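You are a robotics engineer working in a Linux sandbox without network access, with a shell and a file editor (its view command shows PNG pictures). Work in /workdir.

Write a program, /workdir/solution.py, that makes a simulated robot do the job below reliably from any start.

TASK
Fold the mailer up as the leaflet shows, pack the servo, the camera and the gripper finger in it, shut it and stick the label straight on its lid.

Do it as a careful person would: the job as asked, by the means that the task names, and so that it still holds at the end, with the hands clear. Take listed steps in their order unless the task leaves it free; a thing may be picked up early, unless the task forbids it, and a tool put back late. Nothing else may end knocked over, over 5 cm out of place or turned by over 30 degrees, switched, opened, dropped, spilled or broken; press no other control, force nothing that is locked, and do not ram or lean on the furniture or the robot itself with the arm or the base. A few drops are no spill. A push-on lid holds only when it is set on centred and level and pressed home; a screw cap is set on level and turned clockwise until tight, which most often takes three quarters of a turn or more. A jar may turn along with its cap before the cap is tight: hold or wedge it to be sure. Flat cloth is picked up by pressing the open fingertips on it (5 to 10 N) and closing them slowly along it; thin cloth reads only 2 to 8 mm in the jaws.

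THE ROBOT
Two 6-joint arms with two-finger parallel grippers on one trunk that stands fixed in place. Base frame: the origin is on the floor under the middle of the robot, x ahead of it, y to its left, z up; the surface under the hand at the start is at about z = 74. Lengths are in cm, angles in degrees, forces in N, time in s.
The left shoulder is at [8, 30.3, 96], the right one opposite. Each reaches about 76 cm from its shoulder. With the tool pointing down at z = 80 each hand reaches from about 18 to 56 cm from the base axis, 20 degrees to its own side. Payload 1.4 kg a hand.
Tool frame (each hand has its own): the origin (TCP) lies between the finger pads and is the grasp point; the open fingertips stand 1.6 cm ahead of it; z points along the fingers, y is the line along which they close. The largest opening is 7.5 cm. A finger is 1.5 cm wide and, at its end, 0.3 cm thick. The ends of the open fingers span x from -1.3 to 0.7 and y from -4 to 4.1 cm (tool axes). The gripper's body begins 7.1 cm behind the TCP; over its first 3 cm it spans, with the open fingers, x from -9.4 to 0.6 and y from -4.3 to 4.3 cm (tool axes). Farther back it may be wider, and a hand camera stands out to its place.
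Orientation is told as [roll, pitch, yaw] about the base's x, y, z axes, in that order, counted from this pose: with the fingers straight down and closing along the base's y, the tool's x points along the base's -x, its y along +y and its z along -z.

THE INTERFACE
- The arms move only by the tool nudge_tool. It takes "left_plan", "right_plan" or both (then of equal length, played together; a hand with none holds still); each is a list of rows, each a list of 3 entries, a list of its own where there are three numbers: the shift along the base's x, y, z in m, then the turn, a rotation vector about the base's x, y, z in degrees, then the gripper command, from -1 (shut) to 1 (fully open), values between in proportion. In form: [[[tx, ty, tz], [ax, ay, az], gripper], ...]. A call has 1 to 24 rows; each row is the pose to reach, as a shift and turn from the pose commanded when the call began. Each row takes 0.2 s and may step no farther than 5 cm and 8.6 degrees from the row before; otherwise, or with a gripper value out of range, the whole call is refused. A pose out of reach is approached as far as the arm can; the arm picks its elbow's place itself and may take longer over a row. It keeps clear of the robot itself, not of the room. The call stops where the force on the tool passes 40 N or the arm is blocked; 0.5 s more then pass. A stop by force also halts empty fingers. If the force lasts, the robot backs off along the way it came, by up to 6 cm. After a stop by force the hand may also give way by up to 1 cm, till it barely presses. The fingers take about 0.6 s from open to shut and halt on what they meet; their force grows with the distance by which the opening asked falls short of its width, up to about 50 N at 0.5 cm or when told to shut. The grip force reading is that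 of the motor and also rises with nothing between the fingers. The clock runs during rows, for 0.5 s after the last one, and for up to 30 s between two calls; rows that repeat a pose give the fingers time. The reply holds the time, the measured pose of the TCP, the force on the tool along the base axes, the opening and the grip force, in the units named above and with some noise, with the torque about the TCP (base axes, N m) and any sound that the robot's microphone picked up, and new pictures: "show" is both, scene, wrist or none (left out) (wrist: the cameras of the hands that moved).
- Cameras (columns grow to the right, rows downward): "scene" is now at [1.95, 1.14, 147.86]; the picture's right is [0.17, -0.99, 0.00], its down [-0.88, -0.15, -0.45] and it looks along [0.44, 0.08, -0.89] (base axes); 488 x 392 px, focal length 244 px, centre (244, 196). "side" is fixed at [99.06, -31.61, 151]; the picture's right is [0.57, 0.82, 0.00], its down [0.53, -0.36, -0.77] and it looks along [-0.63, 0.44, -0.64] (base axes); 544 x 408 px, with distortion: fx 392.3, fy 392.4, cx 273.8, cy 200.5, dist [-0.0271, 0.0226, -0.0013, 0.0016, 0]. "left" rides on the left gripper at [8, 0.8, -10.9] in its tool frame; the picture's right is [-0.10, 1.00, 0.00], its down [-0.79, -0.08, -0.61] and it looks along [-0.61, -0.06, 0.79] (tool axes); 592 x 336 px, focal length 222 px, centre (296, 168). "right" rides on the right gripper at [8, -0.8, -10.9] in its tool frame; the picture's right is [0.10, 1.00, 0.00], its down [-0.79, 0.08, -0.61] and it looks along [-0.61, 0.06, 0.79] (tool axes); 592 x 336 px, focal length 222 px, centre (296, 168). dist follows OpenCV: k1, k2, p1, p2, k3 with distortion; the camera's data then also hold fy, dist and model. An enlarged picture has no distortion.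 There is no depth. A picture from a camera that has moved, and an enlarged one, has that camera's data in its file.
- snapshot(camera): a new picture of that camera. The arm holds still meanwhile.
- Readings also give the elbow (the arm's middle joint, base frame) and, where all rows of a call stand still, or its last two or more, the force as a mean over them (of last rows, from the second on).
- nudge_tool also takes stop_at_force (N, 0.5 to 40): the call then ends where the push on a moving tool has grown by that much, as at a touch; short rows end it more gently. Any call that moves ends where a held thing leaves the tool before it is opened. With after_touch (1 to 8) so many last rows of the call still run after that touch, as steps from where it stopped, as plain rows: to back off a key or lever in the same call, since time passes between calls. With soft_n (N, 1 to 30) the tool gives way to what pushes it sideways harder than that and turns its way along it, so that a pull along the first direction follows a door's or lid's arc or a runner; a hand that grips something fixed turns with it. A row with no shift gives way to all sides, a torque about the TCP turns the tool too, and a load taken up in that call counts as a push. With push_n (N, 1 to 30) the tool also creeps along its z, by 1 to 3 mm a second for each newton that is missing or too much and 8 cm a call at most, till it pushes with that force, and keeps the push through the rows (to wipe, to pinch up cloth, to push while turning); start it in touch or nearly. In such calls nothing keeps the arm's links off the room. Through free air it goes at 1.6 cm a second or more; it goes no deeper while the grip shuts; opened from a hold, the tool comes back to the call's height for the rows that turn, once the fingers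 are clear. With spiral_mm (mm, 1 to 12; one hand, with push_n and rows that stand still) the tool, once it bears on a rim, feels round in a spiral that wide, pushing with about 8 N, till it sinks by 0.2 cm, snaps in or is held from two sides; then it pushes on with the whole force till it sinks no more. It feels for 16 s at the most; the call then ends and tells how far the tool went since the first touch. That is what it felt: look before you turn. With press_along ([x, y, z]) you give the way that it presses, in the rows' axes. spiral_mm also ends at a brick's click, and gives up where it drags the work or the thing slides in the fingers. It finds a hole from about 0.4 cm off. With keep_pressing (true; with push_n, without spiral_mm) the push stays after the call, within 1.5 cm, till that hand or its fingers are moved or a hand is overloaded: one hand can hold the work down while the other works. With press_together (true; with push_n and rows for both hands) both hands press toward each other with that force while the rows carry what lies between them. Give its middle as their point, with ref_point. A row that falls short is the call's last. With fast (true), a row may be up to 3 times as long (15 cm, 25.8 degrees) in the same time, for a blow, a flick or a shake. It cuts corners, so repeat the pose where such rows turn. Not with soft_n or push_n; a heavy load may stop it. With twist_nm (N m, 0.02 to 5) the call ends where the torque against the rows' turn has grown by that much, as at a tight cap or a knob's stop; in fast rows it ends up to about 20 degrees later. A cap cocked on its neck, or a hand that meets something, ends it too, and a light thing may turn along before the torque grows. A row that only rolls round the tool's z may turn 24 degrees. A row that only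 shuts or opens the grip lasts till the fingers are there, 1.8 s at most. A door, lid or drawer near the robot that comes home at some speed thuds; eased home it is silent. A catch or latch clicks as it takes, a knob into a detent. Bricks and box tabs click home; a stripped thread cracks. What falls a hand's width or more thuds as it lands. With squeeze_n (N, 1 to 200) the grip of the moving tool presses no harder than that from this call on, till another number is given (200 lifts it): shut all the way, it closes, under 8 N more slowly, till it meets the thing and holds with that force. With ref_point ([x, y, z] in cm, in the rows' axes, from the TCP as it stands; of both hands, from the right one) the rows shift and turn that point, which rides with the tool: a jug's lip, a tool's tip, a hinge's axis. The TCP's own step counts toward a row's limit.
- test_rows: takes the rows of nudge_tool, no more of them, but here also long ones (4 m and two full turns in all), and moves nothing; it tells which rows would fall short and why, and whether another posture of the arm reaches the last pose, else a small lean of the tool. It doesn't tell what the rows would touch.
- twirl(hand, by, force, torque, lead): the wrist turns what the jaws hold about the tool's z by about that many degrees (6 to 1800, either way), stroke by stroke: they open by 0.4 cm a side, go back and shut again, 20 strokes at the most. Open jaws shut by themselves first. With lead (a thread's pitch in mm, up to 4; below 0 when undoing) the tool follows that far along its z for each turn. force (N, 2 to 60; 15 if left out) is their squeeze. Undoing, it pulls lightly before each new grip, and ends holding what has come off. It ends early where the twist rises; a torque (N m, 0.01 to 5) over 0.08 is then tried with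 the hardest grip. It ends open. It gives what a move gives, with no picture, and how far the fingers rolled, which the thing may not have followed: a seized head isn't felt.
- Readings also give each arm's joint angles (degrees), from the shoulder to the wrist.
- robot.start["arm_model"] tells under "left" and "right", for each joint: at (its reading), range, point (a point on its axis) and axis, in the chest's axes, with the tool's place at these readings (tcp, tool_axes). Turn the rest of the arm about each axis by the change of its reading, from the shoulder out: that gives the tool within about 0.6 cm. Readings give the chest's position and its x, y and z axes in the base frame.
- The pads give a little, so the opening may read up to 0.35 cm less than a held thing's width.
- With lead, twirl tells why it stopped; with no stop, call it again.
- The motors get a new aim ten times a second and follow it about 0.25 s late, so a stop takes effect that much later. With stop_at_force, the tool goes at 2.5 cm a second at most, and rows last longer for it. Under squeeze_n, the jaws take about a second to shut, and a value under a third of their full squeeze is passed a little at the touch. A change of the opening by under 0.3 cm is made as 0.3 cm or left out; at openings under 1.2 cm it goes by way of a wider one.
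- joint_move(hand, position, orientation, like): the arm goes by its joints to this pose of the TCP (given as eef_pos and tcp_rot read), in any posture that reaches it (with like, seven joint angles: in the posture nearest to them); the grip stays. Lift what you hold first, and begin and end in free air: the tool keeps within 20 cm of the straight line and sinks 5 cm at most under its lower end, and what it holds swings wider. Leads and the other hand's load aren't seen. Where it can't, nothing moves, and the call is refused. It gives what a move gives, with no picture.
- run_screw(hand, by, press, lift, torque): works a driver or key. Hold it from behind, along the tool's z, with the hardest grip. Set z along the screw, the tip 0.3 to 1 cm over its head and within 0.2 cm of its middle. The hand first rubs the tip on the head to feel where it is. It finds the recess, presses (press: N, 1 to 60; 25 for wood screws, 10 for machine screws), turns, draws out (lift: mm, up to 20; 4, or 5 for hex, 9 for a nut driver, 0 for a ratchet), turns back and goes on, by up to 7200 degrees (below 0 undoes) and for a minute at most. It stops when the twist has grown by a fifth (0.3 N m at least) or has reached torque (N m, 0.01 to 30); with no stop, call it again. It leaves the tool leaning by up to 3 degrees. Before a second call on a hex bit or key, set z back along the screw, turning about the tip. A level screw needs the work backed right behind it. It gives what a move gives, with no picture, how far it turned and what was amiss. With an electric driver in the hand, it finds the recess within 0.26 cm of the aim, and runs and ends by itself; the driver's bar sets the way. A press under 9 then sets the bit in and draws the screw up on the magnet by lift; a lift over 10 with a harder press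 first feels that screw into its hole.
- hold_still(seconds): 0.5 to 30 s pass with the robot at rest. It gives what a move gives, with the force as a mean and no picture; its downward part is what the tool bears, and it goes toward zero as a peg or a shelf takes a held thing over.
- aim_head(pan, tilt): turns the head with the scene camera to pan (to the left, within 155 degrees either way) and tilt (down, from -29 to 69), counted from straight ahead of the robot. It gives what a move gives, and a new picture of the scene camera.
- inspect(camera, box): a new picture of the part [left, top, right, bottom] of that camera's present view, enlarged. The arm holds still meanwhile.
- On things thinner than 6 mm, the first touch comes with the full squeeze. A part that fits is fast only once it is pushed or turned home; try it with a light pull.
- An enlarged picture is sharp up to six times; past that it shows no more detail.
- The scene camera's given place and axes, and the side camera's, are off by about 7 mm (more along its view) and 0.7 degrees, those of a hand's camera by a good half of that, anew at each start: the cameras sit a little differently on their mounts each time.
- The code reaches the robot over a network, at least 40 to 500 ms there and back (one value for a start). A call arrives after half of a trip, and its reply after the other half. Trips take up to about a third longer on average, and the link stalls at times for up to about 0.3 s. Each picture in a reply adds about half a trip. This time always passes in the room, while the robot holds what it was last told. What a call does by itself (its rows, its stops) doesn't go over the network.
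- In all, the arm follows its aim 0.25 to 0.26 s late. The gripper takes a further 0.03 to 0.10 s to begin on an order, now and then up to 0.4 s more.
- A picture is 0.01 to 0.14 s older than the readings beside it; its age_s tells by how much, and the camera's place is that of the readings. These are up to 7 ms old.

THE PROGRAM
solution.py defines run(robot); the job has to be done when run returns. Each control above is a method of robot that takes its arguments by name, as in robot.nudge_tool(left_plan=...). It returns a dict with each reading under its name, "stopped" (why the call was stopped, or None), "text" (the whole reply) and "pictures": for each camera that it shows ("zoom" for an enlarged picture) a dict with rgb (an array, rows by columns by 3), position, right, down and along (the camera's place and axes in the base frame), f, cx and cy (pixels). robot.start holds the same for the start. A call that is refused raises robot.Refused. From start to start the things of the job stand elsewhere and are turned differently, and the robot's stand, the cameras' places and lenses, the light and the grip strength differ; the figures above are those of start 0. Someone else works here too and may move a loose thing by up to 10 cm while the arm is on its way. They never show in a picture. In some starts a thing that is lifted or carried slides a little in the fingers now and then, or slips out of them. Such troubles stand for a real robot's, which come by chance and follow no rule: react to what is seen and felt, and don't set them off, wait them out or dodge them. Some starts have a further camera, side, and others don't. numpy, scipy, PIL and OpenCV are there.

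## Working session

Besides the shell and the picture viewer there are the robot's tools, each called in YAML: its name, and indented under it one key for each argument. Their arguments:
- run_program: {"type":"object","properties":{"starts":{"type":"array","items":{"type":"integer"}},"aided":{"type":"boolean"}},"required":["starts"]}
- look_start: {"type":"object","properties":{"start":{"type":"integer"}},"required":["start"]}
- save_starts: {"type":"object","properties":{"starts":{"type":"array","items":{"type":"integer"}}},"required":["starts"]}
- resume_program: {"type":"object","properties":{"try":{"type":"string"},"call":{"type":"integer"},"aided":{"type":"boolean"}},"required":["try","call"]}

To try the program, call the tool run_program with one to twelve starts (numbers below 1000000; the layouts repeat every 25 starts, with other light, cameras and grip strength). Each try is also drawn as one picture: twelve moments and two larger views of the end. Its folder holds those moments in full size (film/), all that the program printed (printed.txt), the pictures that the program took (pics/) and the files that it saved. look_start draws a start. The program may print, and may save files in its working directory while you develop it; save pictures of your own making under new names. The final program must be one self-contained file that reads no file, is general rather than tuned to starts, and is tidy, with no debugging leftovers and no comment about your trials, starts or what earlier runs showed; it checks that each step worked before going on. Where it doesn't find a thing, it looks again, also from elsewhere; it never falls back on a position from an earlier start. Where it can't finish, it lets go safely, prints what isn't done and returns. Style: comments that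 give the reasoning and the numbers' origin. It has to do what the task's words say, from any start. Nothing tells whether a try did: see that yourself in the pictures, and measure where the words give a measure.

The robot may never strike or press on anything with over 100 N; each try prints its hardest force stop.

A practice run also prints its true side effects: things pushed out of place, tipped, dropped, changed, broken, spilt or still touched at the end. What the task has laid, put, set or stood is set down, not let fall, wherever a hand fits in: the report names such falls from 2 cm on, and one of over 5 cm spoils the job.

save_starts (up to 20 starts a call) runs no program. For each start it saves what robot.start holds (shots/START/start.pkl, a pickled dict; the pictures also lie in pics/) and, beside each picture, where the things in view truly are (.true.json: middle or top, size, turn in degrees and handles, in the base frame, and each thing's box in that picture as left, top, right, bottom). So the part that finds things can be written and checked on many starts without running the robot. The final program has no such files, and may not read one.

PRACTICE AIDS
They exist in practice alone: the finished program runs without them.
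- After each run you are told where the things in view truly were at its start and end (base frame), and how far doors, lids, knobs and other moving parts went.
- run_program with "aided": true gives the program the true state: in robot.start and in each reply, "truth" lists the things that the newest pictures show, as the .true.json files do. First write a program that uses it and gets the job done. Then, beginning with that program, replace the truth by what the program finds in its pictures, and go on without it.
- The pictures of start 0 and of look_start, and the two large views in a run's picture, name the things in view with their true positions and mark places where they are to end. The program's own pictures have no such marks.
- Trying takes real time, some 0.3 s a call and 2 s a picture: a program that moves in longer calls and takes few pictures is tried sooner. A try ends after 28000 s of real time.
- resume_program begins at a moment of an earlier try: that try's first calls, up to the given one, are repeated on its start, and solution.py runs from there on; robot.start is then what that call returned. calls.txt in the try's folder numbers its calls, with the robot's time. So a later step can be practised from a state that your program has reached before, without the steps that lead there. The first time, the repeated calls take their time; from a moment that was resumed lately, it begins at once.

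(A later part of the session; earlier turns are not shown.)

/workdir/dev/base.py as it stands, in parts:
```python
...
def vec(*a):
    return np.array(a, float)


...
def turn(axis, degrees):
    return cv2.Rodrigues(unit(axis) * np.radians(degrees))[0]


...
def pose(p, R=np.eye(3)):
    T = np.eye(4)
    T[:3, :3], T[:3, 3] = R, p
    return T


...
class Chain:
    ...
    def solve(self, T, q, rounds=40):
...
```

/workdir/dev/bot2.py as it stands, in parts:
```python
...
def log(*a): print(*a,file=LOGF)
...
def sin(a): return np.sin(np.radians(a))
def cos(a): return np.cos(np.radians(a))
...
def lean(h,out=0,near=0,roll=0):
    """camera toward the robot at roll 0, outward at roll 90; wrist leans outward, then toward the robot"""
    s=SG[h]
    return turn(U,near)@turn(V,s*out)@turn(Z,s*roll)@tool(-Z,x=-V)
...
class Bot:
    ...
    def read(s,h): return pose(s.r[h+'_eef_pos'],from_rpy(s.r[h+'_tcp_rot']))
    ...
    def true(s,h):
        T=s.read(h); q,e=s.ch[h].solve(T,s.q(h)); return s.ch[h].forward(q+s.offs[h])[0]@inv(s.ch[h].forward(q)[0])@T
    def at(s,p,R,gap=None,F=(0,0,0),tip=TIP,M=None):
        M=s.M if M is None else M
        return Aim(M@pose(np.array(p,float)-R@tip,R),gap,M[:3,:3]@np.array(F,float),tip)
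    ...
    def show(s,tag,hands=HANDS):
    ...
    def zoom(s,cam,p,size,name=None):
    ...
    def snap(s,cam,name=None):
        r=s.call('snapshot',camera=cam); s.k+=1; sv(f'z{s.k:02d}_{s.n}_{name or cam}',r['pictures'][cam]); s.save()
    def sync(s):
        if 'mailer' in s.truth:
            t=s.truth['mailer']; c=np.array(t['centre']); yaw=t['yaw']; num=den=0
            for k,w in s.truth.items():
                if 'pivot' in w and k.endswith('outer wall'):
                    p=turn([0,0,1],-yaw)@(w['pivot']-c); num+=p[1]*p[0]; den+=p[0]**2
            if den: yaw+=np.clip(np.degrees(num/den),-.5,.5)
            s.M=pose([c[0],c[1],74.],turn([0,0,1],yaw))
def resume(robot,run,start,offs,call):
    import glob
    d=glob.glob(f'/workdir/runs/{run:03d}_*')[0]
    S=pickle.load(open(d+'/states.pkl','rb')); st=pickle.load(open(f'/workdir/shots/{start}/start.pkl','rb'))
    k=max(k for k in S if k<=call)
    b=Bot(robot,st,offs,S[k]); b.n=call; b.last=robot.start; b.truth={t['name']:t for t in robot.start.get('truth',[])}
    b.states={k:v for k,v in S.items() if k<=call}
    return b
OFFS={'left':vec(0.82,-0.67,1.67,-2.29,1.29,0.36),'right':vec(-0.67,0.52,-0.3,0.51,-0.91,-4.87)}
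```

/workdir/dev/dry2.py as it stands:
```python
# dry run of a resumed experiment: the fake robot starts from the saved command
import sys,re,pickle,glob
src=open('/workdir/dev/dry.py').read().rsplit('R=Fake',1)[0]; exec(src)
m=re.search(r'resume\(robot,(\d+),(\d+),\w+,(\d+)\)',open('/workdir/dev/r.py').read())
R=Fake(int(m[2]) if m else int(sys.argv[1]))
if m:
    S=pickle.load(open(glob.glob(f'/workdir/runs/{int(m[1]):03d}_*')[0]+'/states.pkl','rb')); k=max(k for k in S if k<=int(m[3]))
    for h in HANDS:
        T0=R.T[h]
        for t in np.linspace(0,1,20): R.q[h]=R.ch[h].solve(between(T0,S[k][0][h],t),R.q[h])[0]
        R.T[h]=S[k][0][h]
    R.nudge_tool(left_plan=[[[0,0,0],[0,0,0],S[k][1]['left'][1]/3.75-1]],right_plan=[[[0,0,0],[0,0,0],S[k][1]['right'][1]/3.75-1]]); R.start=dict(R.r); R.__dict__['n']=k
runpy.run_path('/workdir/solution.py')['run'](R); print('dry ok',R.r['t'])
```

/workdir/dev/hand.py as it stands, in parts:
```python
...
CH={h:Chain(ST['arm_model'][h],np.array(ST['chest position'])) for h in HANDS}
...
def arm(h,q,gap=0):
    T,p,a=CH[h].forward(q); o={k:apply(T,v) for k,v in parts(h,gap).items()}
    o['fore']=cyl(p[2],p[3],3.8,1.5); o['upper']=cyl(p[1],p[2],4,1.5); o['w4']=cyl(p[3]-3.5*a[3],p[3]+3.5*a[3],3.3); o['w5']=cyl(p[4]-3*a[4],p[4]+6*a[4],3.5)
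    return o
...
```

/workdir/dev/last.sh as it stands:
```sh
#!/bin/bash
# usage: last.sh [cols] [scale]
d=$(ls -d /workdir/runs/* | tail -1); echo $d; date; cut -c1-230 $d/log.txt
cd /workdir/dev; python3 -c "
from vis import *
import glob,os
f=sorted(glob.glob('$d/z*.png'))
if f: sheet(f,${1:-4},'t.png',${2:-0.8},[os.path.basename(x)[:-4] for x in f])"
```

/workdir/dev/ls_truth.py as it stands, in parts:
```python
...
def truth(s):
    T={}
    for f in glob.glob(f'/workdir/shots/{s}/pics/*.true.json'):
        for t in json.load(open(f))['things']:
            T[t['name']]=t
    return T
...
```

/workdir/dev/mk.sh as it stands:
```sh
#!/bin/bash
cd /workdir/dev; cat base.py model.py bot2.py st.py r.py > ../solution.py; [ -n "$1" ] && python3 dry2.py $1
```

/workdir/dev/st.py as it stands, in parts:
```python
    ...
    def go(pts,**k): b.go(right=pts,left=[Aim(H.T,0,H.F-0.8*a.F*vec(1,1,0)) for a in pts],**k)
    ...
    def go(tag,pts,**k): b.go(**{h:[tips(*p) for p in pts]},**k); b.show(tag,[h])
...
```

```bash
cd /workdir/dev && ./last.sh 2 1
```

```text
/workdir/runs/057_start9
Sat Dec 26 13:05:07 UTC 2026
179 free  l[-8.5 -2.6 10.1] e[-0.  -0.3 -0.6] F[-1.  0.  5.] g0.21 r[ 8.8 -5.9 11.3] e[ 0.1 -0.4 -0.4] F[-1.  1. -1.] g1.51 lid=37.5 Lw=93.4 Rw=87.6 M=[44.0, -0.1, 74.1],-91.0,0
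181 beside  l[-8.5 -2.6 10.1] e[-0.  -0.3 -0.6] F[0. 1. 5.] g0.21 r[14.3 -3.6 18.9] e[-0.  -0.2 -0.3] F[ 0. -2.  1.] g3.01 lid=37.5 Lw=93.3 Rw=87.6 M=[44.0, -0.1, 74.1],-91.0,0
182 astride  l[-8.5 -2.6 10.1] e[-0.  -0.3 -0.6] F[1. 0. 5.] g0.21 r[ 8.4 -3.5 18.8] e[ 0.1 -0.  -0.4] F[ 1. -2.  2.] g3.01 lid=37.5 Lw=93.3 Rw=87.6 M=[44.0, -0.1, 74.1],-91.0,0
183 pinch  l[-8.6 -2.6 10.1] e[-0.1 -0.3 -0.6] F[ 0. -1.  6.] g0.21 r[ 8.4 -3.2 18.8] e[ 0.1  0.2 -0.4] F[-1.  2.  3.] g0.25 lid=37.6 tuck=0.5 Lw=91.6 Rw=87.7 M=[44.2, -0.3, 74.3],-89.0,1
186 free  l[-9.1 -5.7 11.2] e[-0.3 -0.3 -0.4] F[-1.  1. -1.] g1.51 r[ 8.4 -3.2 18.9] e[ 0.1  0.2 -0.3] F[-0.  0.  3.] g0.23 lid=37.8 Lw=87.6 Rw=87.7 M=[44.2, -0.4, 74.4],-89.0,1
187 behind  l[1.1 7.  4.2] e[ 0.1  0.2 -0.3] F[ 2.  5. -1.] g0.00 r[ 8.4 -3.3 19. ] e[ 0.1  0.1 -0.2] F[1. 0. 2.] g0.23 lid=37.5 Lw=87.6 Rw=87.6 M=[44.0, -0.4, 74.3],-88.0,1
188 flap22  l[0.8 6.2 4.2] e[-0.2 -0.6 -0.3] F[ 0.  3. -0.] g0.00 r[ 8.5 -5.  17.6] e[ 0.2 -0.3 -0.2] F[ 1. -2.  3.] g0.22 lid=40.1 tuck=17.1 Lw=87.9 Rw=87.9 M=[43.4, -0.3, 74.4],-87.0,1
189 flap50  l[0.7 6.1 4.8] e[-0.3 -0.6  0.3] F[-2. -4.  1.] g0.00 r[ 8.5 -5.7 15.8] e[ 0.2 -0.2  0.1] F[1. 0. 2.] g0.22 lid=42.6 tuck=43.8 Lw=88.1 Rw=88.1 M=[43.7, -0.1, 74.5],-86.0,2
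190 flap75  l[1.  6.8 5. ] e[-0.   0.   0.5] F[-1. -2.  1.] g0.00 r[ 8.3 -5.5 13.8] e[ 0.  -0.4 -0.4] F[ 0. -0.  1.] g0.23 lid=48.8 tuck=63.1 Lw=88.2 Rw=88.2 M=[44.3, 0.1, 74.7],-85.0,3
191 flap104  l[1.2 7.  5.1] e[0.2 0.3 0.6] F[-1.  0.  0.] g0.00 r[ 8.2 -4.  13. ] e[-0.1 -0.1  0.2] F[ 1. -1.  0.] g0.22 lid=48.5 tuck=93.9 Lw=88.2 Rw=88.2 M=[44.4, -0.2, 74.8],-86.0,3
192 flap75  l[1.1 7.1 4.4] e[ 0.1  0.3 -0.1] F[-0.  2.  1.] g0.00 r[ 8.1 -4.4 14.7] e[-0.2  0.4  0.1] F[-0. -1.  1.] g0.22 lid=43.3 tuck=69.2 Lw=88.1 Rw=88.1 M=[44.2, 0.1, 74.5],-86.0,2
193 flap52  l[1.  6.8 3.8] e[-0.   0.  -0.7] F[1. 4. 0.] g0.00 r[ 8.2 -4.6 16.7] e[-0.1  0.2  0.3] F[-0. -1.  0.] g0.22 lid=37.8 tuck=49.3 Rw=87.7 M=[43.7, 0.2, 74.5],-86.0,2
194 open  l[0.8 6.7 3.9] e[-0.2 -0.4 -0.6] F[-1. -2. -0.] g0.00 r[ 8.3 -4.7 16.8] e[ 0.  -0.1  0.1] F[1. 1. 0.] g2.52 lid=33.4 tuck=47.5 Lw=86.8 Rw=87.1 M=[43.6, 0.3, 74.1],-86.0,0
195 free  l[0.8 6.7 3.9] e[-0.2 -0.4 -0.6] F[-0. -1.  0.] g0.00 r[14.3 -4.7 16.6] e[ 0.  -0.1 -0.1] F[-0.  1. -1.] g2.52 lid=33.4 Lw=86.8 Rw=87.1 M=[43.6, 0.3, 74.1],-86.0,0
198 over  l[0.9 6.7 3.9] e[-0.1 -0.4 -0.6] F[ 0. -2.  1.] g0.00 r[ 1.9 -3.9 20.6] e[ 0.1 -0.3 -0.4] F[ 1. -1. -1.] g7.50 lid=36.3 tuck=47.3 Lw=87.3 Rw=87.5 M=[42.4, -2.3, 74.1],-98.0,0
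199 pic 1 None lid=36.3 tuck=47.3 Lw=87.3 Rw=87.5 M=[42.4, -2.3, 74.1],-98.0,0
200 tuck50 40  l[1.  6.7 4.3] e[-0.  -0.  -0.2] F[0. 1. 0.] g0.00 r[ 1.3 -3.2 17.2] e[ 0.3 -0.4  0.2] F[ 0. -1.  2.] g7.50 lid=36.3 tuck=57.4 Lw=87.3 Rw=87.5 M=[42.4, -2.3, 74.1],-98.0,0
201 tuck65 42  l[1.  6.6 4.3] e[-0.  -0.1 -0.2] F[ 0.  3. -2.] g0.00 r[ 1.2 -3.1 15.2] e[ 0.2 -0.1 -0.1] F[ 1. -1.  2.] g7.50 lid=39.3 tuck=75.9 Lw=87.8 Rw=87.8 M=[42.6, -2.2, 74.1],-98.0,0
202 tuck80 44  l[1.  6.6 4.6] e[-0.  -0.2  0.1] F[-1.  2. -1.] g0.00 r[ 1.2 -3.1 13.4] e[ 0.2 -0.1 -0.2] F[ 0. -1.  2.] g6.91 lid=44.8 tuck=86.6 Lw=88.1 Rw=88.1 M=[43.1, -2.2, 74.1],-98.0,0
203 tuck95 46  l[1.1 6.8 4.8] e[0.1 0.  0.3] F[1. 2. 0.] g0.00 r[ 1.5 -3.1 12.4] e[ 0.5 -0.1 -0.2] F[ 1. -2.  3.] g5.92 lid=49.5 tuck=98.6 Lw=88.3 Rw=88.3 M=[43.5, -2.3, 74.1],-96.0,0
204 tuck108 48  l[1.1 6.8 4.8] e[0.1 0.1 0.3] F[-1.  2.  2.] g0.00 r[ 1.  -2.7 11.7] e[ 0.   0.1 -0.2] F[-2.  0.  1.] g4.92 lid=48.3 tuck=115.8 Lw=88.2 Rw=88.2 M=[43.7, -2.4, 74.1],-95.0,0
205 tuck118 51  l[1.1 6.9 4.8] e[0.1 0.1 0.3] F[-1.  0.  0.] g0.00 r[ 0.9 -2.4 11.5] e[-0.1  0.2  0.1] F[-1. -0.  1.] g4.36 lid=48.7 tuck=124.9 Lw=88.2 Rw=88.2 M=[43.9, -2.3, 74.1],-93.0,0
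206 tuck118 58  l[1.1 6.9 4.8] e[0.1 0.1 0.3] F[1. 2. 1.] g0.00 r[ 0.8 -2.7 10.8] e[-0.2  0.3  0.4] F[-0. -1.  4.] g4.01 lid=53.5 tuck=128 Lw=88.3 Rw=88.3 M=[43.9, -2.3, 74.1],-93.0,0
207 tuck116 64  l[1.2 7.  4.6] e[0.2 0.2 0.1] F[1. 4. 1.] g0.00 r[ 0.7 -3.1 10.3] e[-0.3  0.4  0.6] F[-0. -0.  4.] g3.87 lid=57.9 tuck=127.2 Lw=88.4 Rw=88.4 M=[43.9, -2.3, 74.1],-93.0,0
208 tuck112 70  l[1.1 7.  4.6] e[0.1 0.2 0.1] F[1. 5. 0.] g0.00 r[ 0.8 -3.6  9.3] e[-0.2  0.3  0.2] F[-0. -2.  3.] g3.62 lid=66.4 tuck=122.6 Lw=88.6 Rw=88.6 M=[43.8, -2.3, 74.1],-93.0,0
209 pic 2 None lid=66.4 tuck=122.6 Lw=88.6 Rw=88.6 M=[43.8, -2.3, 74.1],-93.0,0
210 let  l[0.9 7.1 4.2] e[-0.1 -0.2 -0.3] F[-1. -2. -0.] g0.00 r[ 0.9 -4.2  9.5] e[-0.1 -0.1  0.1] F[ 0. -1.  0.] g4.72 lid=64.7 tuck=106.7 Lw=88.6 Rw=88.6 M=[43.7, -2.5, 74.1],-92.0,0
211 up  l[0.9 7.1 4.2] e[-0.1 -0.2 -0.3] F[-1. -2.  0.] g0.00 r[ 1.8 -6.9 12. ] e[-0.1 -0.2 -0.3] F[-1.  2.  0.] g5.00 lid=64.1 tuck=105 Lw=88.6 Rw=88.6 M=[43.8, -2.5, 74.1],-92.0,0
212 over  l[0.9 7.1 4.2] e[-0.1 -0.2 -0.3] F[-1. -1.  1.] g0.00 r[ 1.2 -3.4 11.8] e[ 0.2 -0.4 -0.2] F[-1.  0.  1.] g0.00 lid=64.1 tuck=105 Lw=88.6 Rw=88.6 M=[43.8, -2.5, 74.1],-92.0,0
213 shut72  l[0.9 7.1 4.2] e[-0.1 -0.1 -0.3] F[-1. -2.  1.] g0.00 r[ 1.1 -3.6 10.3] e[ 0.1 -0.3  0.1] F[-0.  0.  3.] g0.00 lid=71.6 tuck=102.8 Lw=88.7 Rw=88.7 M=[43.8, -2.5, 74.1],-92.0,0
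214 shut80  l[0.9 7.1 4.2] e[-0.1 -0.1 -0.3] F[-2. -2. -1.] g0.00 r[ 1.1 -4.2  8.3] e[ 0.1 -0.5 -0.5] F[-0.  1.  3.] g0.00 lid=83.1 tuck=96 Lw=89 Rw=89 M=[43.7, -2.5, 74.1],-92.0,0
215 shut88  l[0.9 7.1 4.2] e[-0.1 -0.1 -0.3] F[-0. -2.  0.] g0.00 r[ 1.3 -4.5  6.9] e[ 0.3 -0.8 -0.6] F[-0.  0.  7.] g0.00 lid=91.1 tuck=88.6 Lw=88.3 M=[43.5, -2.8, 74.1],-92.0,0
216 shut90  l[0.9 7.1 4.2] e[-0.1 -0.1 -0.3] F[ 0. -2.  1.] g0.00 r[ 1.4 -4.6  6.7] e[ 0.4 -0.8 -0.4] F[ 0.  0. 15.] g0.00 lid=91.1 tuck=88.5 Lw=88.3 M=[43.5, -2.8, 74.1],-92.0,0
217 shut90  l[0.9 7.1 4.2] e[-0.1 -0.1 -0.3] F[-0. -1.  1.] g0.00 r[ 1.5 -4.9  6.5] e[ 0.5 -1.1 -0.7] F[ 1.  0. 22.] g0.00 lid=91.1 tuck=88.5 Lw=88.3 M=[43.5, -2.8, 74.1],-92.0,0
218 up  l[-5.3  8.1  8.4] e[-0.3 -0.2 -0.6] F[-0.  0. -0.] g0.00 r[ 1.  -4.1 13.1] e[-0.  -0.3 -0. ] F[ 1.  1. -2.] g0.00 lid=91.1 tuck=88.5 Lw=88.3 M=[43.5, -2.8, 74.1],-92.0,0
219 aside  l[-19.2  -4.   16.9] e[-0.2 -0.  -0.1] F[ 1.  1. -0.] g2.00 r[19.1 -4.2 17. ] e[ 0.1 -0.2 -0. ] F[-1. -1. -1.] g2.00 lid=91.1 Lw=88.3 Rw=88.5 M=[43.5, -2.8, 74.1],-92.0,0
220 pic 3 None lid=91.1 Lw=88.3 Rw=88.5 M=[43.5, -2.8, 74.1],-92.0,0
221 wait  l[-19.2  -4.1  16.8] e[-0.2 -0.1 -0.2] F[-0.  1.  1.] g2.00 r[19.2 -4.3 17. ] e[ 0.2 -0.3 -0. ] F[0. 1. 1.] g2.00 lid=91.1 Lw=88.3 Rw=88.5 M=[43.5, -2.8, 74.1],-92.0,0
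222 pic 4 None lid=91.1 Lw=88.3 Rw=88.5 M=[43.5, -2.8, 74.1],-92.0,0
```

View /workdir/dev/t.png

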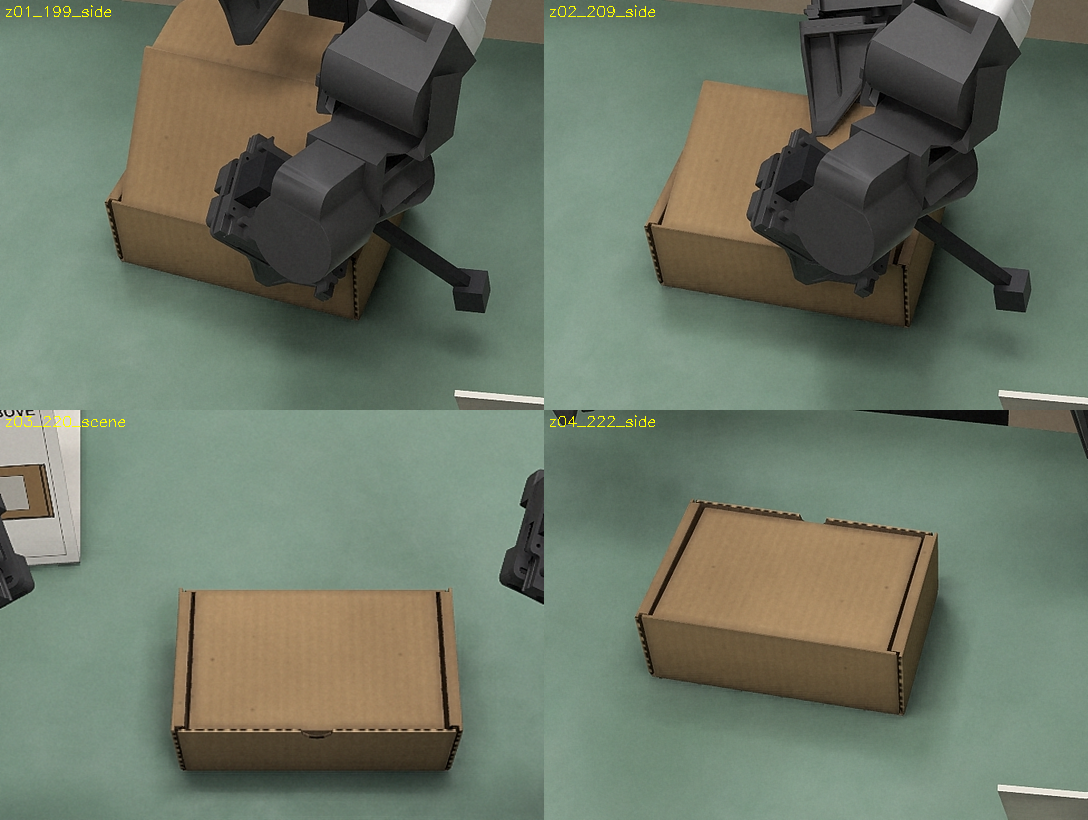

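```bash
cd /workdir/dev && cp st.py st_old2.py && python3 - <<'EOF'
import json,glob
for n in (9,0,5):
    d=json.load(open(glob.glob(f'/workdir/shots/{n}/pics/*scene.true.json')[0]))
    d=d if isinstance(d,list) else d.get('things',d)
    for t in d:
        if 'label' in t['name'] or 'servo' in t['name'] or 'camera' in t['name'] or 'finger' in t['name'] or 'inside' in t['name']: print(n,t)
EOF
cat > r.py <<'EOF'
def run(robot):
    b=resume(robot,57,9,OFFS,222); b.mute='F B Lo Ro Lt Rt Li Ri Lfe Rfe Lbe Rbe'.split()
    b.sync(); L=pose([33,-38.2,81.5],turn(Z,-105))
    b.go(right=b.at([8,5,22],lean('right',10,20,0),7))
    M=b.M; b.M=L
    b.zoom('scene',[0,1,-2],24); b.zoom('side',[0,1,-2],24)
    b.go(right=b.at([0,-5,8],lean('right',0,20,0),7)); b.snap('right')
    b.go(right=b.at([0,-4,5],lean('right',0,35,0),7)); b.snap('right')
    b.go(right=b.at([6,-3,3],lean('right',45,0,90),7)); b.snap('right')
EOF
./mk.sh;  CLEAR=1 python3 dry2.py 9 2>&1 | tail
```

```text
9 {'name': 'servo', 'centre': [28.5, 40.4, 74.9], 'size': [5.4, 4.2, 1.8], 'yaw': 28.0, 'tilt': 0, 'foot_top_z': [74.0, 75.8], 'box': [123, 213, 138, 229]}
9 {'name': 'mailer inside', 'top': [41.9, -2.3, 74.3], 'size': [15.2, 9.6], 'yaw': -100.0}
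9 {'name': 'camera', 'centre': [27.8, 25.1, 74.9], 'size': [6.8, 3.4, 1.8], 'yaw': 112.0, 'tilt': 0, 'foot_top_z': [74.0, 75.8], 'box': [162, 214, 183, 229]}
9 {'name': 'gripper finger', 'centre': [45.3, 44.8, 74.9], 'size': [8.0, 2.9, 1.8], 'yaw': 16.0, 'tilt': 0, 'foot_top_z': [74.0, 75.8], 'box': [123, 171, 132, 192]}
9 {'name': 'label', 'centre': [33.0, -38.2, 81.5], 'size': [6.0, 8.0, 0.0], 'yaw': -105.0, 'tilt': 0, 'foot_top_z': [81.5, 81.6], 'box': [341, 183, 359, 207]}
9 {'name': 'label feeder', 'centre': [37.1, -39.3, 77.7], 'size': [12.0, 11.8, 7.5], 'yaw': -105.0, 'tilt': 0, 'foot_top_z': [74.0, 81.5], 'box': [325, 168, 367, 208]}
0 {'name': 'servo', 'centre': [48.8, 37.9, 74.9], 'size': [5.4, 4.2, 1.8], 'yaw': -69.0, 'tilt': 0, 'foot_top_z': [74.0, 75.8], 'box': [161, 155, 177, 167]}
0 {'name': 'mailer inside', 'top': [30.1, 6.8, 74.3], 'size': [15.2, 9.6], 'yaw': -85.0}
0 {'name': 'camera', 'centre': [38.9, 36.8, 74.9], 'size': [6.8, 3.4, 1.8], 'yaw': -149.0, 'tilt': 0, 'foot_top_z': [74.0, 75.8], 'box': [156, 174, 170, 194]}
0 {'name': 'gripper finger', 'centre': [41.4, 46.7, 74.9], 'size': [8.0, 2.9, 1.8], 'yaw': -156.0, 'tilt': 0, 'foot_top_z': [74.0, 75.8], 'box': [134, 162, 144, 185]}
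0 {'name': 'label', 'centre': [41.7, -27.7, 81.5], 'size': [6.0, 8.0, 0.0], 'yaw': -99.0, 'tilt': 0, 'foot_top_z': [81.5, 81.6], 'box': [349, 193, 370, 212]}
5 {'name': 'servo', 'centre': [54.1, 45.6, 74.9], 'size': [5.4, 4.2, 1.8], 'yaw': 45.0, 'tilt': 0, 'foot_top_z': [74.0, 75.8]}
5 {'name': 'mailer inside', 'top': [34.6, 8.0, 74.3], 'size': [15.2, 9.6], 'yaw': -110.0}
5 {'name': 'camera', 'centre': [57.5, 30.6, 74.9], 'size': [6.8, 3.4, 1.8], 'yaw': -30.0, 'tilt': 0, 'foot_top_z': [74.0, 75.8], 'box': [160, 144, 179, 162]}
5 {'name': 'gripper finger', 'centre': [40.7, 37.7, 74.9], 'size': [8.0, 2.9, 1.8], 'yaw': 2.0, 'tilt': 0, 'foot_top_z': [74.0, 75.8], 'box': [131, 181, 146, 205]}
5 {'name': 'label', 'centre': [39.1, -31.7, 81.5], 'size': [6.0, 8.0, 0.0], 'yaw': -76.0, 'tilt': 0, 'foot_top_z': [81.5, 81.6], 'box': [345, 187, 364, 211]}
  File "/workdir/solution.py", line 496, in run
    b.go(right=b.at([6,-3,3],lean('right',45,0,90),7)); b.snap('right')
    ~~~~^^^^^^^^^^^^^^^^^^^^^^^^^^^^^^^^^^^^^^^^^^^^^^
  File "/workdir/solution.py", line 196, in go
    C,q[h],play[h]=s.command(h,mid.T,mid.F,mid.tip,q[h],play[h])
                   ~~~~~~~~~^^^^^^^^^^^^^^^^^^^^^^^^^^^^^^^^^^^^
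  File "/workdir/solution.py", line 172, in command
    if e>0.1: raise RuntimeError(f'unreachable {h} {apply(inv(s.M)@T,TIP)} {q} {e:.2f}')
              ^^^^^^^^^^^^^^^^^^^^^^^^^^^^^^^^^^^^^^^^^^^^^^^^^^^^^^^^^^^^^^^^^^^^^^^^^^
RuntimeError: unreachable right [ 5.47 -3.02  3.16] [ -48.38   18.96  116.93   68.06   51.5  -118.  ] 1.83
```

```bash
cd /workdir/dev && sed -i "s/b.at(\[6,-3,3\],lean('right',45,0,90),7)/b.at([5,-3,3],lean('right',35,10,45),7)/" r.py && ./mk.sh;  CLEAR=1 python3 dry2.py 9 2>&1 | tail -3
```

```text
dry ok 9.5
```

resume_program:
  try: "057_start9"
  call: 222
  aided: true

```text
start 9: the program ran to its end; ended at 400 s after 9 calls; force stops 0; side effects: none; picture: runs/058_start9/film.png
truly, at the start (base frame, cm): mailer middle [41.5, -2.2, 74.1], turned -100.0 degrees; servo middle [28.5, 40.4, 74.9], turned 28.0 degrees; mailer inside top [41.9, -2.3, 74.3], turned -100.0 degrees; camera middle [27.8, 25.1, 74.9], turned 112.0 degrees; gripper finger middle [45.3, 44.8, 74.9], turned 16.0 degrees; label middle [33.0, -38.2, 81.5], turned -105.0 degrees; mailer left front ear middle [34.4, 11.6, 74.1], turned to -0.0 degrees (shut 90.0, open 0.0); label feeder middle [37.1, -39.3, 77.7], turned -105.0 degrees; mailer left inner wall middle [45.2, 18.1, 74.1], turned to 0.0 degrees (shut 90.0, open 0.0); mailer left wall top middle [44.5, 14.5, 74.1], turned to 0.0 degrees (shut 90.0, open 0.0); mailer left outer wall middle [43.9, 10.8, 74.1], turned to 0.0 degrees (shut 90.0, open 0.0); mailer front wall middle [32.1, -0.5, 74.1], turned to 0.0 degrees (shut 90.0, open 0.0); mailer left back ear middle [53.0, 8.2, 74.1], turned to 0.0 degrees (shut 90.0, open 0.0); mailer right inner wall middle [37.8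, -22.5, 74.1], turned to 0.0 degrees (shut 90.0, open 0.0); mailer right wall top middle [38.5, -18.9, 74.1], turned to 0.0 degrees (shut 90.0, open 0.0); mailer back wall middle [50.9, -3.9, 74.1], turned to -0.0 degrees (shut 90.0, open 0.0)
truly, at the end (base frame, cm): mailer middle [43.5, -2.8, 74.1], turned -92.0 degrees; servo middle [28.5, 40.4, 74.9], turned 28.0 degrees; camera middle [27.8, 25.1, 74.9], turned 112.0 degrees; gripper finger middle [45.3, 44.8, 74.9], turned 16.0 degrees; label middle [33.0, -38.2, 81.5], turned -105.0 degrees; label feeder middle [37.1, -39.3, 77.7], turned -105.0 degrees; mailer left wall top middle [43.8, 6.7, 81.0], turned to 89.6 degrees (shut 90.0, open 0.0); mailer left outer wall middle [43.8, 7.0, 77.6], turned to 89.6 degrees (shut 90.0, open 0.0); mailer left lid wing middle [43.9, 6.0, 78.2], turned to 88.3 degrees (shut 90.0, open 0.0); mailer left inner wall middle [43.8, 6.4, 77.6], turned to 90.6 degrees (shut 90.0, open 0.0); mailer lid middle [43.5, -2.8, 80.7], turned to 91.1 degrees (shut 90.0, open 0.0); mailer front wall middle [37.3, -2.6, 77.5], turned to 89.3 degrees (shut 90.0, open 0.0); mailer tuck flap middle [37.6, -2.6, 77.4], turned to 88.5 degrees (shut 90.0, open 0.0); mailer back wall middle [49.6, -3.0, 77.6], turned to 91.1 degrees (shut 90.0, open 0.0); leaflet middle [66.5, 37.3, 87.3], turned -87.0 degrees; mailer right wall top middle [43.1, -12.3, 81.0], turned to 86.1 degrees (shut 90.0, open 0.0)
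truly, parts that move: mailer left front ear turns from 90 (shut) to 0 (open) degrees: -0 at the start, -0 to -0 on the way, -0 at the end; mailer left inner wall turns from 90 (shut) to 0 (open) degrees: 0 at the start, 0 to 90.6 on the way, 90.6 at the end; mailer left wall top turns from 90 (shut) to 0 (open) degrees: 0 at the start, 0 to 90.3 on the way, 89.6 at the end; mailer left outer wall turns from 90 (shut) to 0 (open) degrees: 0 at the start, 0 to 89.6 on the way, 89.6 at the end; mailer front wall turns from 90 (shut) to 0 (open) degrees: 0 at the start, 0 to 89.6 on the way, 89.3 at the end; mailer left back ear turns from 90 (shut) to 0 (open) degrees: 0 at the start, 0 to 0 on the way, 0 at the end; mailer right inner wall turns from 90 (shut) to 0 (open) degrees: 0 at the start, 0 to 93.9 on the way, 93.9 at the end; mailer right wall top turns from 90 (shut) to 0 (open) degrees: 0 at the start, 0 to 86.5 on the way, 86.1 at the end
```

```bash
cd /workdir/dev && ./last.sh 3 1
```

```text
/workdir/runs/058_start9
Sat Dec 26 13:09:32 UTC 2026
224 pic 1 None lid=91.1 Lw=88.3 Rw=88.5 M=[43.5, -2.8, 74.1],-92.0,0
225 pic 2 None lid=91.1 Lw=88.3 Rw=88.5 M=[43.5, -2.8, 74.1],-92.0,0
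```

View /workdir/dev/t.png

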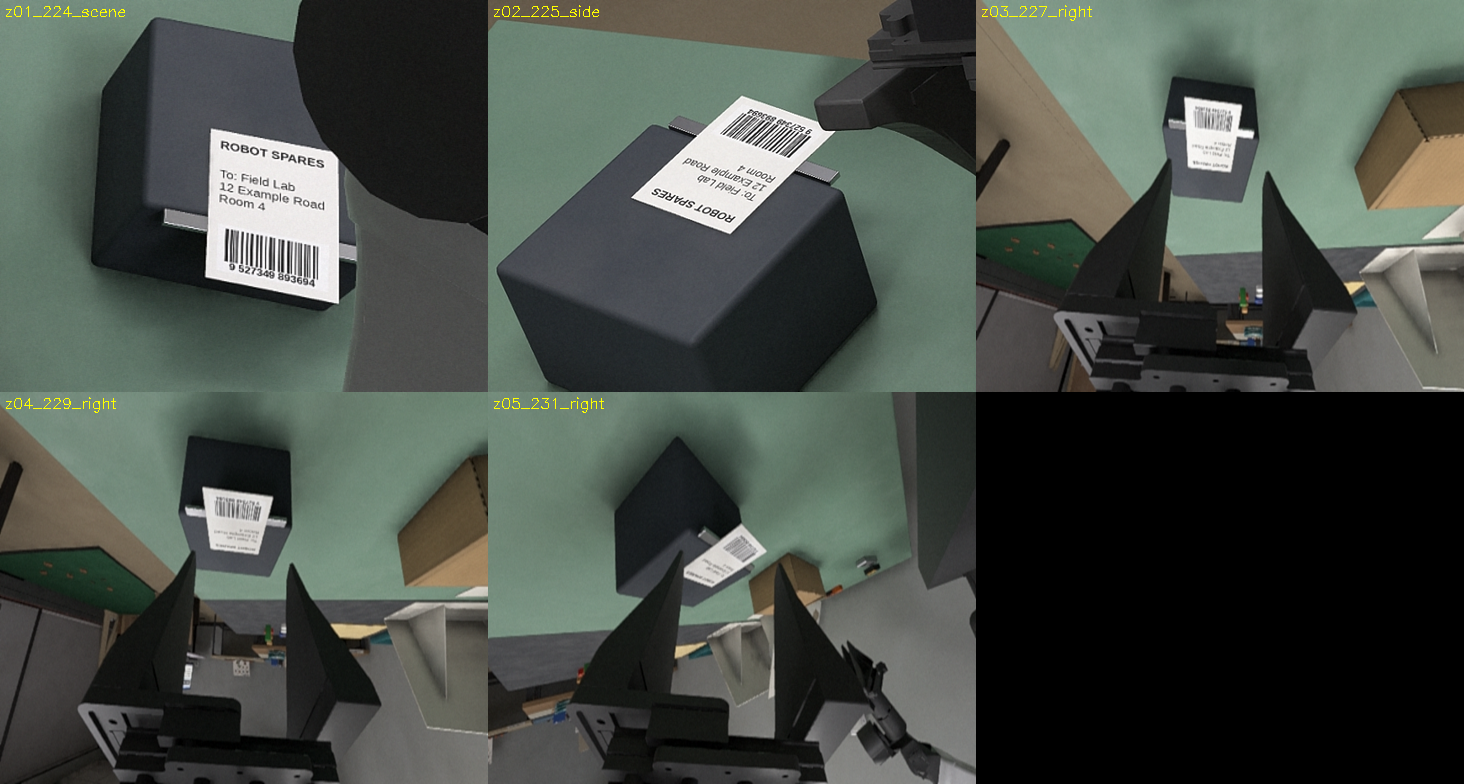

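```bash
cd /workdir/dev && cat > /tmp/reach.py <<'EOF'
import os,sys,glob
sys.path.insert(0,'/workdir/dev'); os.chdir('/tmp')
exec(open('/workdir/dev/base.py').read()); exec(open('/workdir/dev/model.py').read()); exec(open('/workdir/dev/bot2.py').read())
import clear,hand
for n in range(25):
    th={}
    for f in glob.glob(f'/workdir/shots/{n}/pics/*.true.json'):
        d=json.load(open(f)); d=d if isinstance(d,list) else d.get('things',d)
        for t in d: th[t['name']]=t
    if 'label' not in th: print(n,'no label'); continue
    t=th['label']; L=pose(t['centre'],turn(Z,t['yaw'])); ch=hand.CH['right']
    o=''
    for az in (-60,-30,0,30,60):
      for roll in (90,-90):
        best=0; q=np.array([0,20,110,20,90,0.])
        for near in range(10,95,5):
            R=turn(Z,az)@lean('right',0,near,roll); T=L@pose(vec(0,-3,0),R)
            q,e=ch.solve(T,q,60)
            if e>0.1: continue
            P=hand.arm('right',q,2); bad=False
            for k,p in P.items():
                if k!='upper' and np.hypot(np.maximum(p[:,0]-15,0),np.maximum(p[:,2]-89.5,0)).min()<1: bad=True
            if not bad and min((q-ch.range[:,0]).min(),(ch.range[:,1]-q).min())>4: best=near
        o+=' %2d'%best
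      o+=' |'
    print('%2d'%n,t['centre'][:2],t['yaw'],'d=%.0f'%np.hypot(t['centre'][0]-6,t['centre'][1]+30),o)
EOF
python3 /tmp/reach.py
```

```text
 0 [41.7, -27.7] -99.0 d=36  80  0 | 80  0 | 60 55 | 55 65 |  0 80 |
 1 [35.0, -35.0] -111.0 d=29  80  0 | 55  0 | 45 35 | 35 50 |  0 45 |
 2 [65.7, -31.1] -82.0 d=60   0 90 | 15 85 | 85 85 | 85  0 |  0  0 |
 3 [54.6, -33.5] -64.0 d=49  80 75 | 70 70 | 75 80 |  0 90 |  0 30 |
 4 [53.2, -42.4] -105.0 d=49  90  0 | 80 75 | 70 70 | 75 80 |  0 90 |
 5 [39.1, -31.7] -76.0 d=33  80  0 | 60 45 | 45 60 |  0 85 |  0 75 |
 6 [46.0, -45.5] -68.0 d=43  70 65 | 65 70 |  0 85 |  0 75 |  0 35 |
 7 [43.8, -38.1] -123.0 d=39  70  0 | 85  0 | 70 60 | 60 65 |  0 80 |
 8 [54.9, -36.8] -113.0 d=49  75  0 | 85 80 | 75 70 | 70 75 | 80 85 |
 9 [33.0, -38.2] -105.0 d=28  85  0 | 40 25 | 35 35 |  0 40 |  0 35 |
10 [28.5, -27.2] -120.0 d=23  25  0 | 20  0 | 25  0 | 30 25 | 10 15 |
11 [37.0, -49.2] -83.0 d=36  65 55 | 55 55 |  0 60 |  0 80 |  0 55 |
12 [54.2, -39.6] -71.0 d=49  80 75 | 70 70 | 75 80 |  0 90 |  0 30 |
13 [36.9, -34.7] -128.0 d=31  70 75 | 85  0 | 70  0 | 45 45 | 25 60 |
14 [60.9, -36.9] -127.0 d=55   0  0 |  0 90 | 90 80 | 80 80 | 80 85 |
15 [57.3, -42.2] -78.0 d=53  85 80 | 75 75 | 75 85 | 85 90 |  0  0 |
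16 [56.3, -36.9] -120.0 d=51  40  0 | 90 85 | 80 75 | 75 75 | 75 85 |
17 [43.3, -46.0] -120.0 d=41  80  0 | 80 70 | 65 60 | 60 65 |  0 85 |
18 [36.3, -40.7] -119.0 d=32  80  0 | 80  0 | 50 40 | 40 55 |  0 65 |
19 [50.8, -32.7] -81.0 d=45  85 80 | 70 65 | 65 70 | 75 85 |  0 80 |
20 [51.3, -36.5] -79.0 d=46  80 75 | 70 65 | 70 75 |  0 85 |  0 70 |
21 [40.0, -48.2] -77.0 d=39  65 60 | 60 60 |  0 70 |  0 80 |  0 50 |
22 [48.4, -27.1] -126.0 d=42  40  0 | 80  0 | 80 75 | 70 65 | 65 70 |
23 [39.7, -29.2] -92.0 d=34  85  0 | 70  0 | 50 50 | 45 65 |  0 80 |
24 [53.7, -38.6] -93.0 d=48  85  0 | 75 70 | 70 70 | 75 85 |  0 80 |
```

```bash
cd /workdir/dev && cat > r.py <<'EOF'
def lab(b): 
    t=b.truth.get('label'); log('   label',{k:v for k,v in t.items() if k not in('name','box')} if t else None)
def run(robot):
    b=resume(robot,57,9,OFFS,222); b.mute='F B Lo Ro Lt Rt Li Ri Lfe Rfe Lbe Rbe lid Lw Rw'.split()
    b.sync(); L=pose([33,-38.2,81.55],turn(Z,-105)); h='right'
    M=b.M; b.M=L
    near=33; R=lean(h,0,near,90); n=vec(0,cos(near),sin(near))
    def low(v,z,gap): return b.at(vec(0,v,z)+gap/2*n,R,gap)
    def pic(): b.zoom('side',[0,-2,1],16); lab(b)
    b.go(right=[b.at([-12,-4,12],lean(h,10,25,80),4),low(-5.5,5,4)]); b.show('over',[h])
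    b.go(right=low(-5.2,-1.2,4)); b.go(right=low(-5.2,-1.2,4),servo=0.8); b.show('before',[h]); pic()
    b.go(right=low(-3.3,-1.2,4),step=0.5,servo=0.6); b.show('under',[h]); pic()
    b.go(right=low(-3.1,-0.3,4),step=0.3,servo=0.6); b.show('lift',[h]); pic()
    b.go(right=low(-2.6,0.4,4),step=0.3,servo=0.6); b.show('lift',[h]); pic()
    b.go(right=[low(-2.5,0.4,g) for g in (3.3,2.6,2,1.4,0.8,0)],hold=2,servo=0.3); b.show('pinch',[h]); pic(); b.snap('right')
    for v,z in ((-2.2,1.5),(-1.3,3),(-0.3,4.5),(0.5,6),(0.5,9)):
        b.go(right=low(v,z,0),step=0.5); b.show('peel',[h]); b.zoom('side',[0,0,3],20); lab(b)
    b.snap('right')
EOF
./mk.sh;  CLEAR=1 python3 dry2.py 9 2>&1 | tail -13 | cut -c1-200
```

```text
over r ['fa-F 0.6'] [ -1. -34. 158.  24.  97. -79.]
before r ['fa-floor 0.7', 'fa-F 0.4', 'fa-tuck 0.7', 'fa-table 0.1', 'fb-F 0.5', 'fb-lid 0.2', 'fb-tuck 0.4', 'fb-Lfe 0.2', 'fb-Lw 0.2', 'fb-Lo 0.5', 'fb-Lt 0.1', 'fb-Li 0.2'] [ -2. -19. 168.  -2.  97
under r ['fa-floor 0.1', 'fa-F 0.1', 'fa-tuck 0.1', 'fa-Lfe 0.6', 'fa-Lo 0.7', 'fa-table 0.1', 'fb-lid 0.1', 'fb-Lfe 0.2', 'fb-Lw 0.2', 'fb-Lo 0.5', 'fb-Lt 0.1', 'fb-Li 0.2', 'body-F 0.3', 'body-Lfe 0
lift r ['fa-F 0.1', 'fa-tuck 0.1', 'fa-Lfe 0.4', 'fa-Lo 0.6', 'fa-Li 0.8', 'fb-lid 0.1', 'fb-Lfe 0.6', 'fb-Lw 0.4', 'fb-Lo 0.6', 'fb-Lt 0.2', 'fb-Li 0.2'] [ -3. -15. 163.  -1.  96. -80.]
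lift r ['fa-F 0.1', 'fa-lid 0.5', 'fa-tuck 0.0', 'fa-Lfe 0.2', 'fa-Lo 0.5', 'fa-Li 0.3', 'fb-lid 0.1', 'fb-Lt 0.7', 'fb-Li 0.7'] [ -4. -16. 161.   2.  96. -80.]
pinch r ['fa-F 0.0', 'fa-lid 0.5', 'fa-tuck 0.1', 'fa-Lfe 0.1', 'fa-Lo 0.5', 'fa-Lt 0.7', 'fa-Li 0.3', 'fb-F 0.0', 'fb-lid 0.1', 'fb-tuck 0.2', 'fb-Lfe 0.1', 'fb-Lw 0.2', 'fb-Lo 0.5', 'fb-Lt 0.1', 'fb
peel r ['fa-F 0.1', 'fa-lid 0.2', 'fa-tuck 0.2', 'fa-Lfe 0.4', 'fa-Lw 0.4', 'fa-Lo 0.5', 'fa-Lt 0.1', 'fa-Li 0.2', 'fb-F 0.4', 'fb-lid 0.1', 'fb-tuck 0.4', 'fb-Lfe 0.4', 'fb-Lw 0.4', 'fb-Lo 0.5', 'fb-
peel r ['fa-F 0.6', 'fa-lid 0.2', 'fa-tuck 0.7', 'fa-Lt 0.4', 'fa-Li 0.4', 'fb-lid 0.2'] [ -3. -20. 160.   8.  96. -80.]
peel r ['fa-lid 0.2', 'fb-lid 0.2'] [ -4. -20. 156.  12.  96. -81.]
peel r ['fa-lid 0.1', 'fb-lid 0.3'] [ -5. -21. 152.  16.  96. -81.]
peel r [] [ -5. -24. 146.  25.  96. -81.]
dry ok 17.3
```

resume_program:
  try: "057_start9"
  call: 222
  aided: true

```text
start 9: the program ran to its end; ended at 411 s after 24 calls; force stops 0; side effects: spares label is still touched; picture: runs/059_start9/film.png
truly, at the start (base frame, cm): mailer middle [41.5, -2.2, 74.1], turned -100.0 degrees; servo middle [28.5, 40.4, 74.9], turned 28.0 degrees; mailer inside top [41.9, -2.3, 74.3], turned -100.0 degrees; camera middle [27.8, 25.1, 74.9], turned 112.0 degrees; gripper finger middle [45.3, 44.8, 74.9], turned 16.0 degrees; label middle [33.0, -38.2, 81.5], turned -105.0 degrees; mailer left front ear middle [34.4, 11.6, 74.1], turned to -0.0 degrees (shut 90.0, open 0.0); label feeder middle [37.1, -39.3, 77.7], turned -105.0 degrees; mailer left inner wall middle [45.2, 18.1, 74.1], turned to 0.0 degrees (shut 90.0, open 0.0); mailer left wall top middle [44.5, 14.5, 74.1], turned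 to 0.0 degrees (shut 90.0, open 0.0); mailer left outer wall middle [43.9, 10.8, 74.1], turned to 0.0 degrees (shut 90.0, open 0.0); mailer front wall middle [32.1, -0.5, 74.1], turned to 0.0 degrees (shut 90.0, open 0.0); mailer left back ear middle [53.0, 8.2, 74.1], turned to 0.0 degrees (shut 90.0, open 0.0); mailer right inner wall middle [37.8, -22.5, 74.1], turned to 0.0 degrees (shut 90.0, open 0.0); mailer right wall top middle [38.5, -18.9, 74.1], turned to 0.0 degrees (shut 90.0, open 0.0); mailer back wall middle [50.9, -3.9, 74.1], turned to -0.0 degrees (shut 90.0, open 0.0)
truly, at the end (base frame, cm): servo middle [28.5, 40.4, 74.9], turned 28.0 degrees; camera middle [27.8, 25.1, 74.9], turned 112.0 degrees; gripper finger middle [45.3, 44.8, 74.9], turned 16.0 degrees; label middle [34.2, -38.6, 88.4], turned -105.0 degrees; label feeder middle [37.1, -39.3, 77.7], turned -105.0 degrees; mailer left wall top middle [43.8, 6.7, 81.0], turned to 89.6 degrees (shut 90.0, open 0.0); mailer left outer wall middle [43.8, 7.0, 77.6], turned to 89.6 degrees (shut 90.0, open 0.0); mailer left lid wing middle [43.9, 6.0, 78.2], turned to 88.3 degrees (shut 90.0, open 0.0); mailer lid middle [43.5, -2.8, 80.7], turned to 91.1 degrees (shut 90.0, open 0.0); mailer front wall middle [37.3, -2.6, 77.5], turned to 89.3 degrees (shut 90.0, open 0.0); mailer back wall middle [49.6, -3.0, 77.6], turned to 91.1 degrees (shut 90.0, open 0.0); mailer right wall top middle [43.1, -12.3, 81.0], turned to 86.1 degrees (shut 90.0, open 0.0); mailer right outer wall middle [43.1, -12.7, 77.6], turned to 89.6 degrees (shut 90.0, open 0.0); mailer right inner wall middle [43.2, -12.0, 77.6], turned to 93.9 degrees (shut 90.0, open 0.0); leaflet middle [66.5, 37.3, 87.3], turned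 -87.0 degrees
truly, parts that move: mailer left front ear turns from 90 (shut) to 0 (open) degrees: -0 at the start, -0 to -0 on the way, -0 at the end; mailer left inner wall turns from 90 (shut) to 0 (open) degrees: 0 at the start, 0 to 90.6 on the way, 90.6 at the end; mailer left wall top turns from 90 (shut) to 0 (open) degrees: 0 at the start, 0 to 89.6 on the way, 89.6 at the end; mailer left outer wall turns from 90 (shut) to 0 (open) degrees: 0 at the start, 0 to 89.6 on the way, 89.6 at the end; mailer front wall turns from 90 (shut) to 0 (open) degrees: 0 at the start, 0 to 89.3 on the way, 89.3 at the end; mailer left back ear turns from 90 (shut) to 0 (open) degrees: 0 at the start, 0 to 89.6 on the way, 89.6 at the end; mailer right inner wall turns from 90 (shut) to 0 (open) degrees: 0 at the start, 0 to 93.9 on the way, 93.9 at the end; mailer right wall top turns from 90 (shut) to 0 (open) degrees: 0 at the start, 0 to 86.1 on the way, 86.1 at the end
```

```bash
cd /workdir/dev && ./last.sh 4 0.8
```

```text
/workdir/runs/059_start9
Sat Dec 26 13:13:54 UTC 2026
223 over  r[ 0.1 -3.9  6. ] e[ 0.1 -0.1 -0.1] F[0. 2. 1.] g4.00 tuck=88.5 M=[43.5, -2.8, 74.1],-92.0,0
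225 before  r[ 0.1 -4.  -0.6] e[ 0.1 -0.5 -0.5] F[-0. -1. -1.] g4.00 tuck=88.5 M=[43.5, -2.8, 74.1],-92.0,0
226 pic 1 None 
   label {'centre': [33.0, -38.2, 81.5], 'size': [6.0, 8.0, 0.0], 'yaw': -105.0, 'tilt': 0, 'foot_top_z': [81.5, 81.6]}
227 under  r[ 0.1 -1.5 -0. ] e[0.1 0.1 0.1] F[-0. -2.  0.] g4.01 
228 pic 2 None 
   label {'centre': [33.0, -38.2, 81.6], 'size': [6.0, 8.0, 0.0], 'yaw': -105.0, 'tilt': 0, 'foot_top_z': [81.5, 81.7]}
229 lift  r[-0.  -1.3  1. ] e[-0.   0.1  0.2] F[ 0. -1. -1.] g4.00 
230 pic 3 None 
   label {'centre': [33.1, -38.2, 82.1], 'size': [6.0, 8.0, 0.0], 'yaw': -105.0, 'tilt': 0, 'foot_top_z': [81.5, 82.7]}
231 lift  r[ 0.  -1.   1.5] e[ 0. -0.  0.] F[-1. -3.  0.] g4.01 
232 pic 4 None 
   label {'centre': [33.2, -38.3, 82.4], 'size': [6.0, 8.0, 0.0], 'yaw': -105.0, 'tilt': 0, 'foot_top_z': [81.5, 83.2]}
233 pinch  r[-0.  -2.1  0.8] e[-0.   0.4  0.4] F[-0.  1.  0.] g0.03 
234 pic 5 None 
   label {'centre': [33.3, -38.3, 82.6], 'size': [6.0, 8.0, 0.0], 'yaw': -105.0, 'tilt': 0, 'foot_top_z': [81.5, 83.8]}
236 peel  r[ 0.2 -2.5  1.4] e[ 0.2 -0.3 -0.1] F[-1.  0. -2.] g0.03 
237 pic 7 None 
   label {'centre': [32.9, -38.2, 83.0], 'size': [6.0, 8.0, 0.0], 'yaw': -105.0, 'tilt': 14, 'foot_top_z': [81.5, 84.4]}
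238 peel  r[ 0.2 -1.6  2.9] e[ 0.2 -0.3 -0.1] F[-1.  0. -1.] g0.03 
239 pic 8 None 
   label {'centre': [33.5, -38.4, 83.7], 'size': [6.0, 8.0, 0.0], 'yaw': -105.0, 'tilt': 32, 'foot_top_z': [81.5, 85.9]}
240 peel  r[ 0.2 -0.6  4.4] e[ 0.2 -0.3 -0.1] F[-0.  1. -1.] g0.03 
241 pic 9 None 
   label {'centre': [34.0, -38.5, 84.5], 'size': [6.0, 8.0, 0.0], 'yaw': -105.0, 'tilt': 48, 'foot_top_z': [81.5, 87.4]}
242 peel  r[0.3 0.3 5.9] e[ 0.3 -0.2 -0.1] F[ 0. -1. -1.] g0.03 
243 pic 10 None 
   label {'centre': [34.2, -38.6, 85.5], 'size': [6.0, 8.0, 0.0], 'yaw': -105.0, 'tilt': 59, 'foot_top_z': [82.0, 88.9]}
244 peel  r[0.1 0.3 8.9] e[ 0.1 -0.2 -0.1] F[ 1. -0. -2.] g0.03 
245 pic 11 None 
   label {'centre': [34.2, -38.6, 88.4], 'size': [6.0, 8.0, 0.0], 'yaw': -105.0, 'tilt': 60, 'foot_top_z': [85.0, 91.8]}
```

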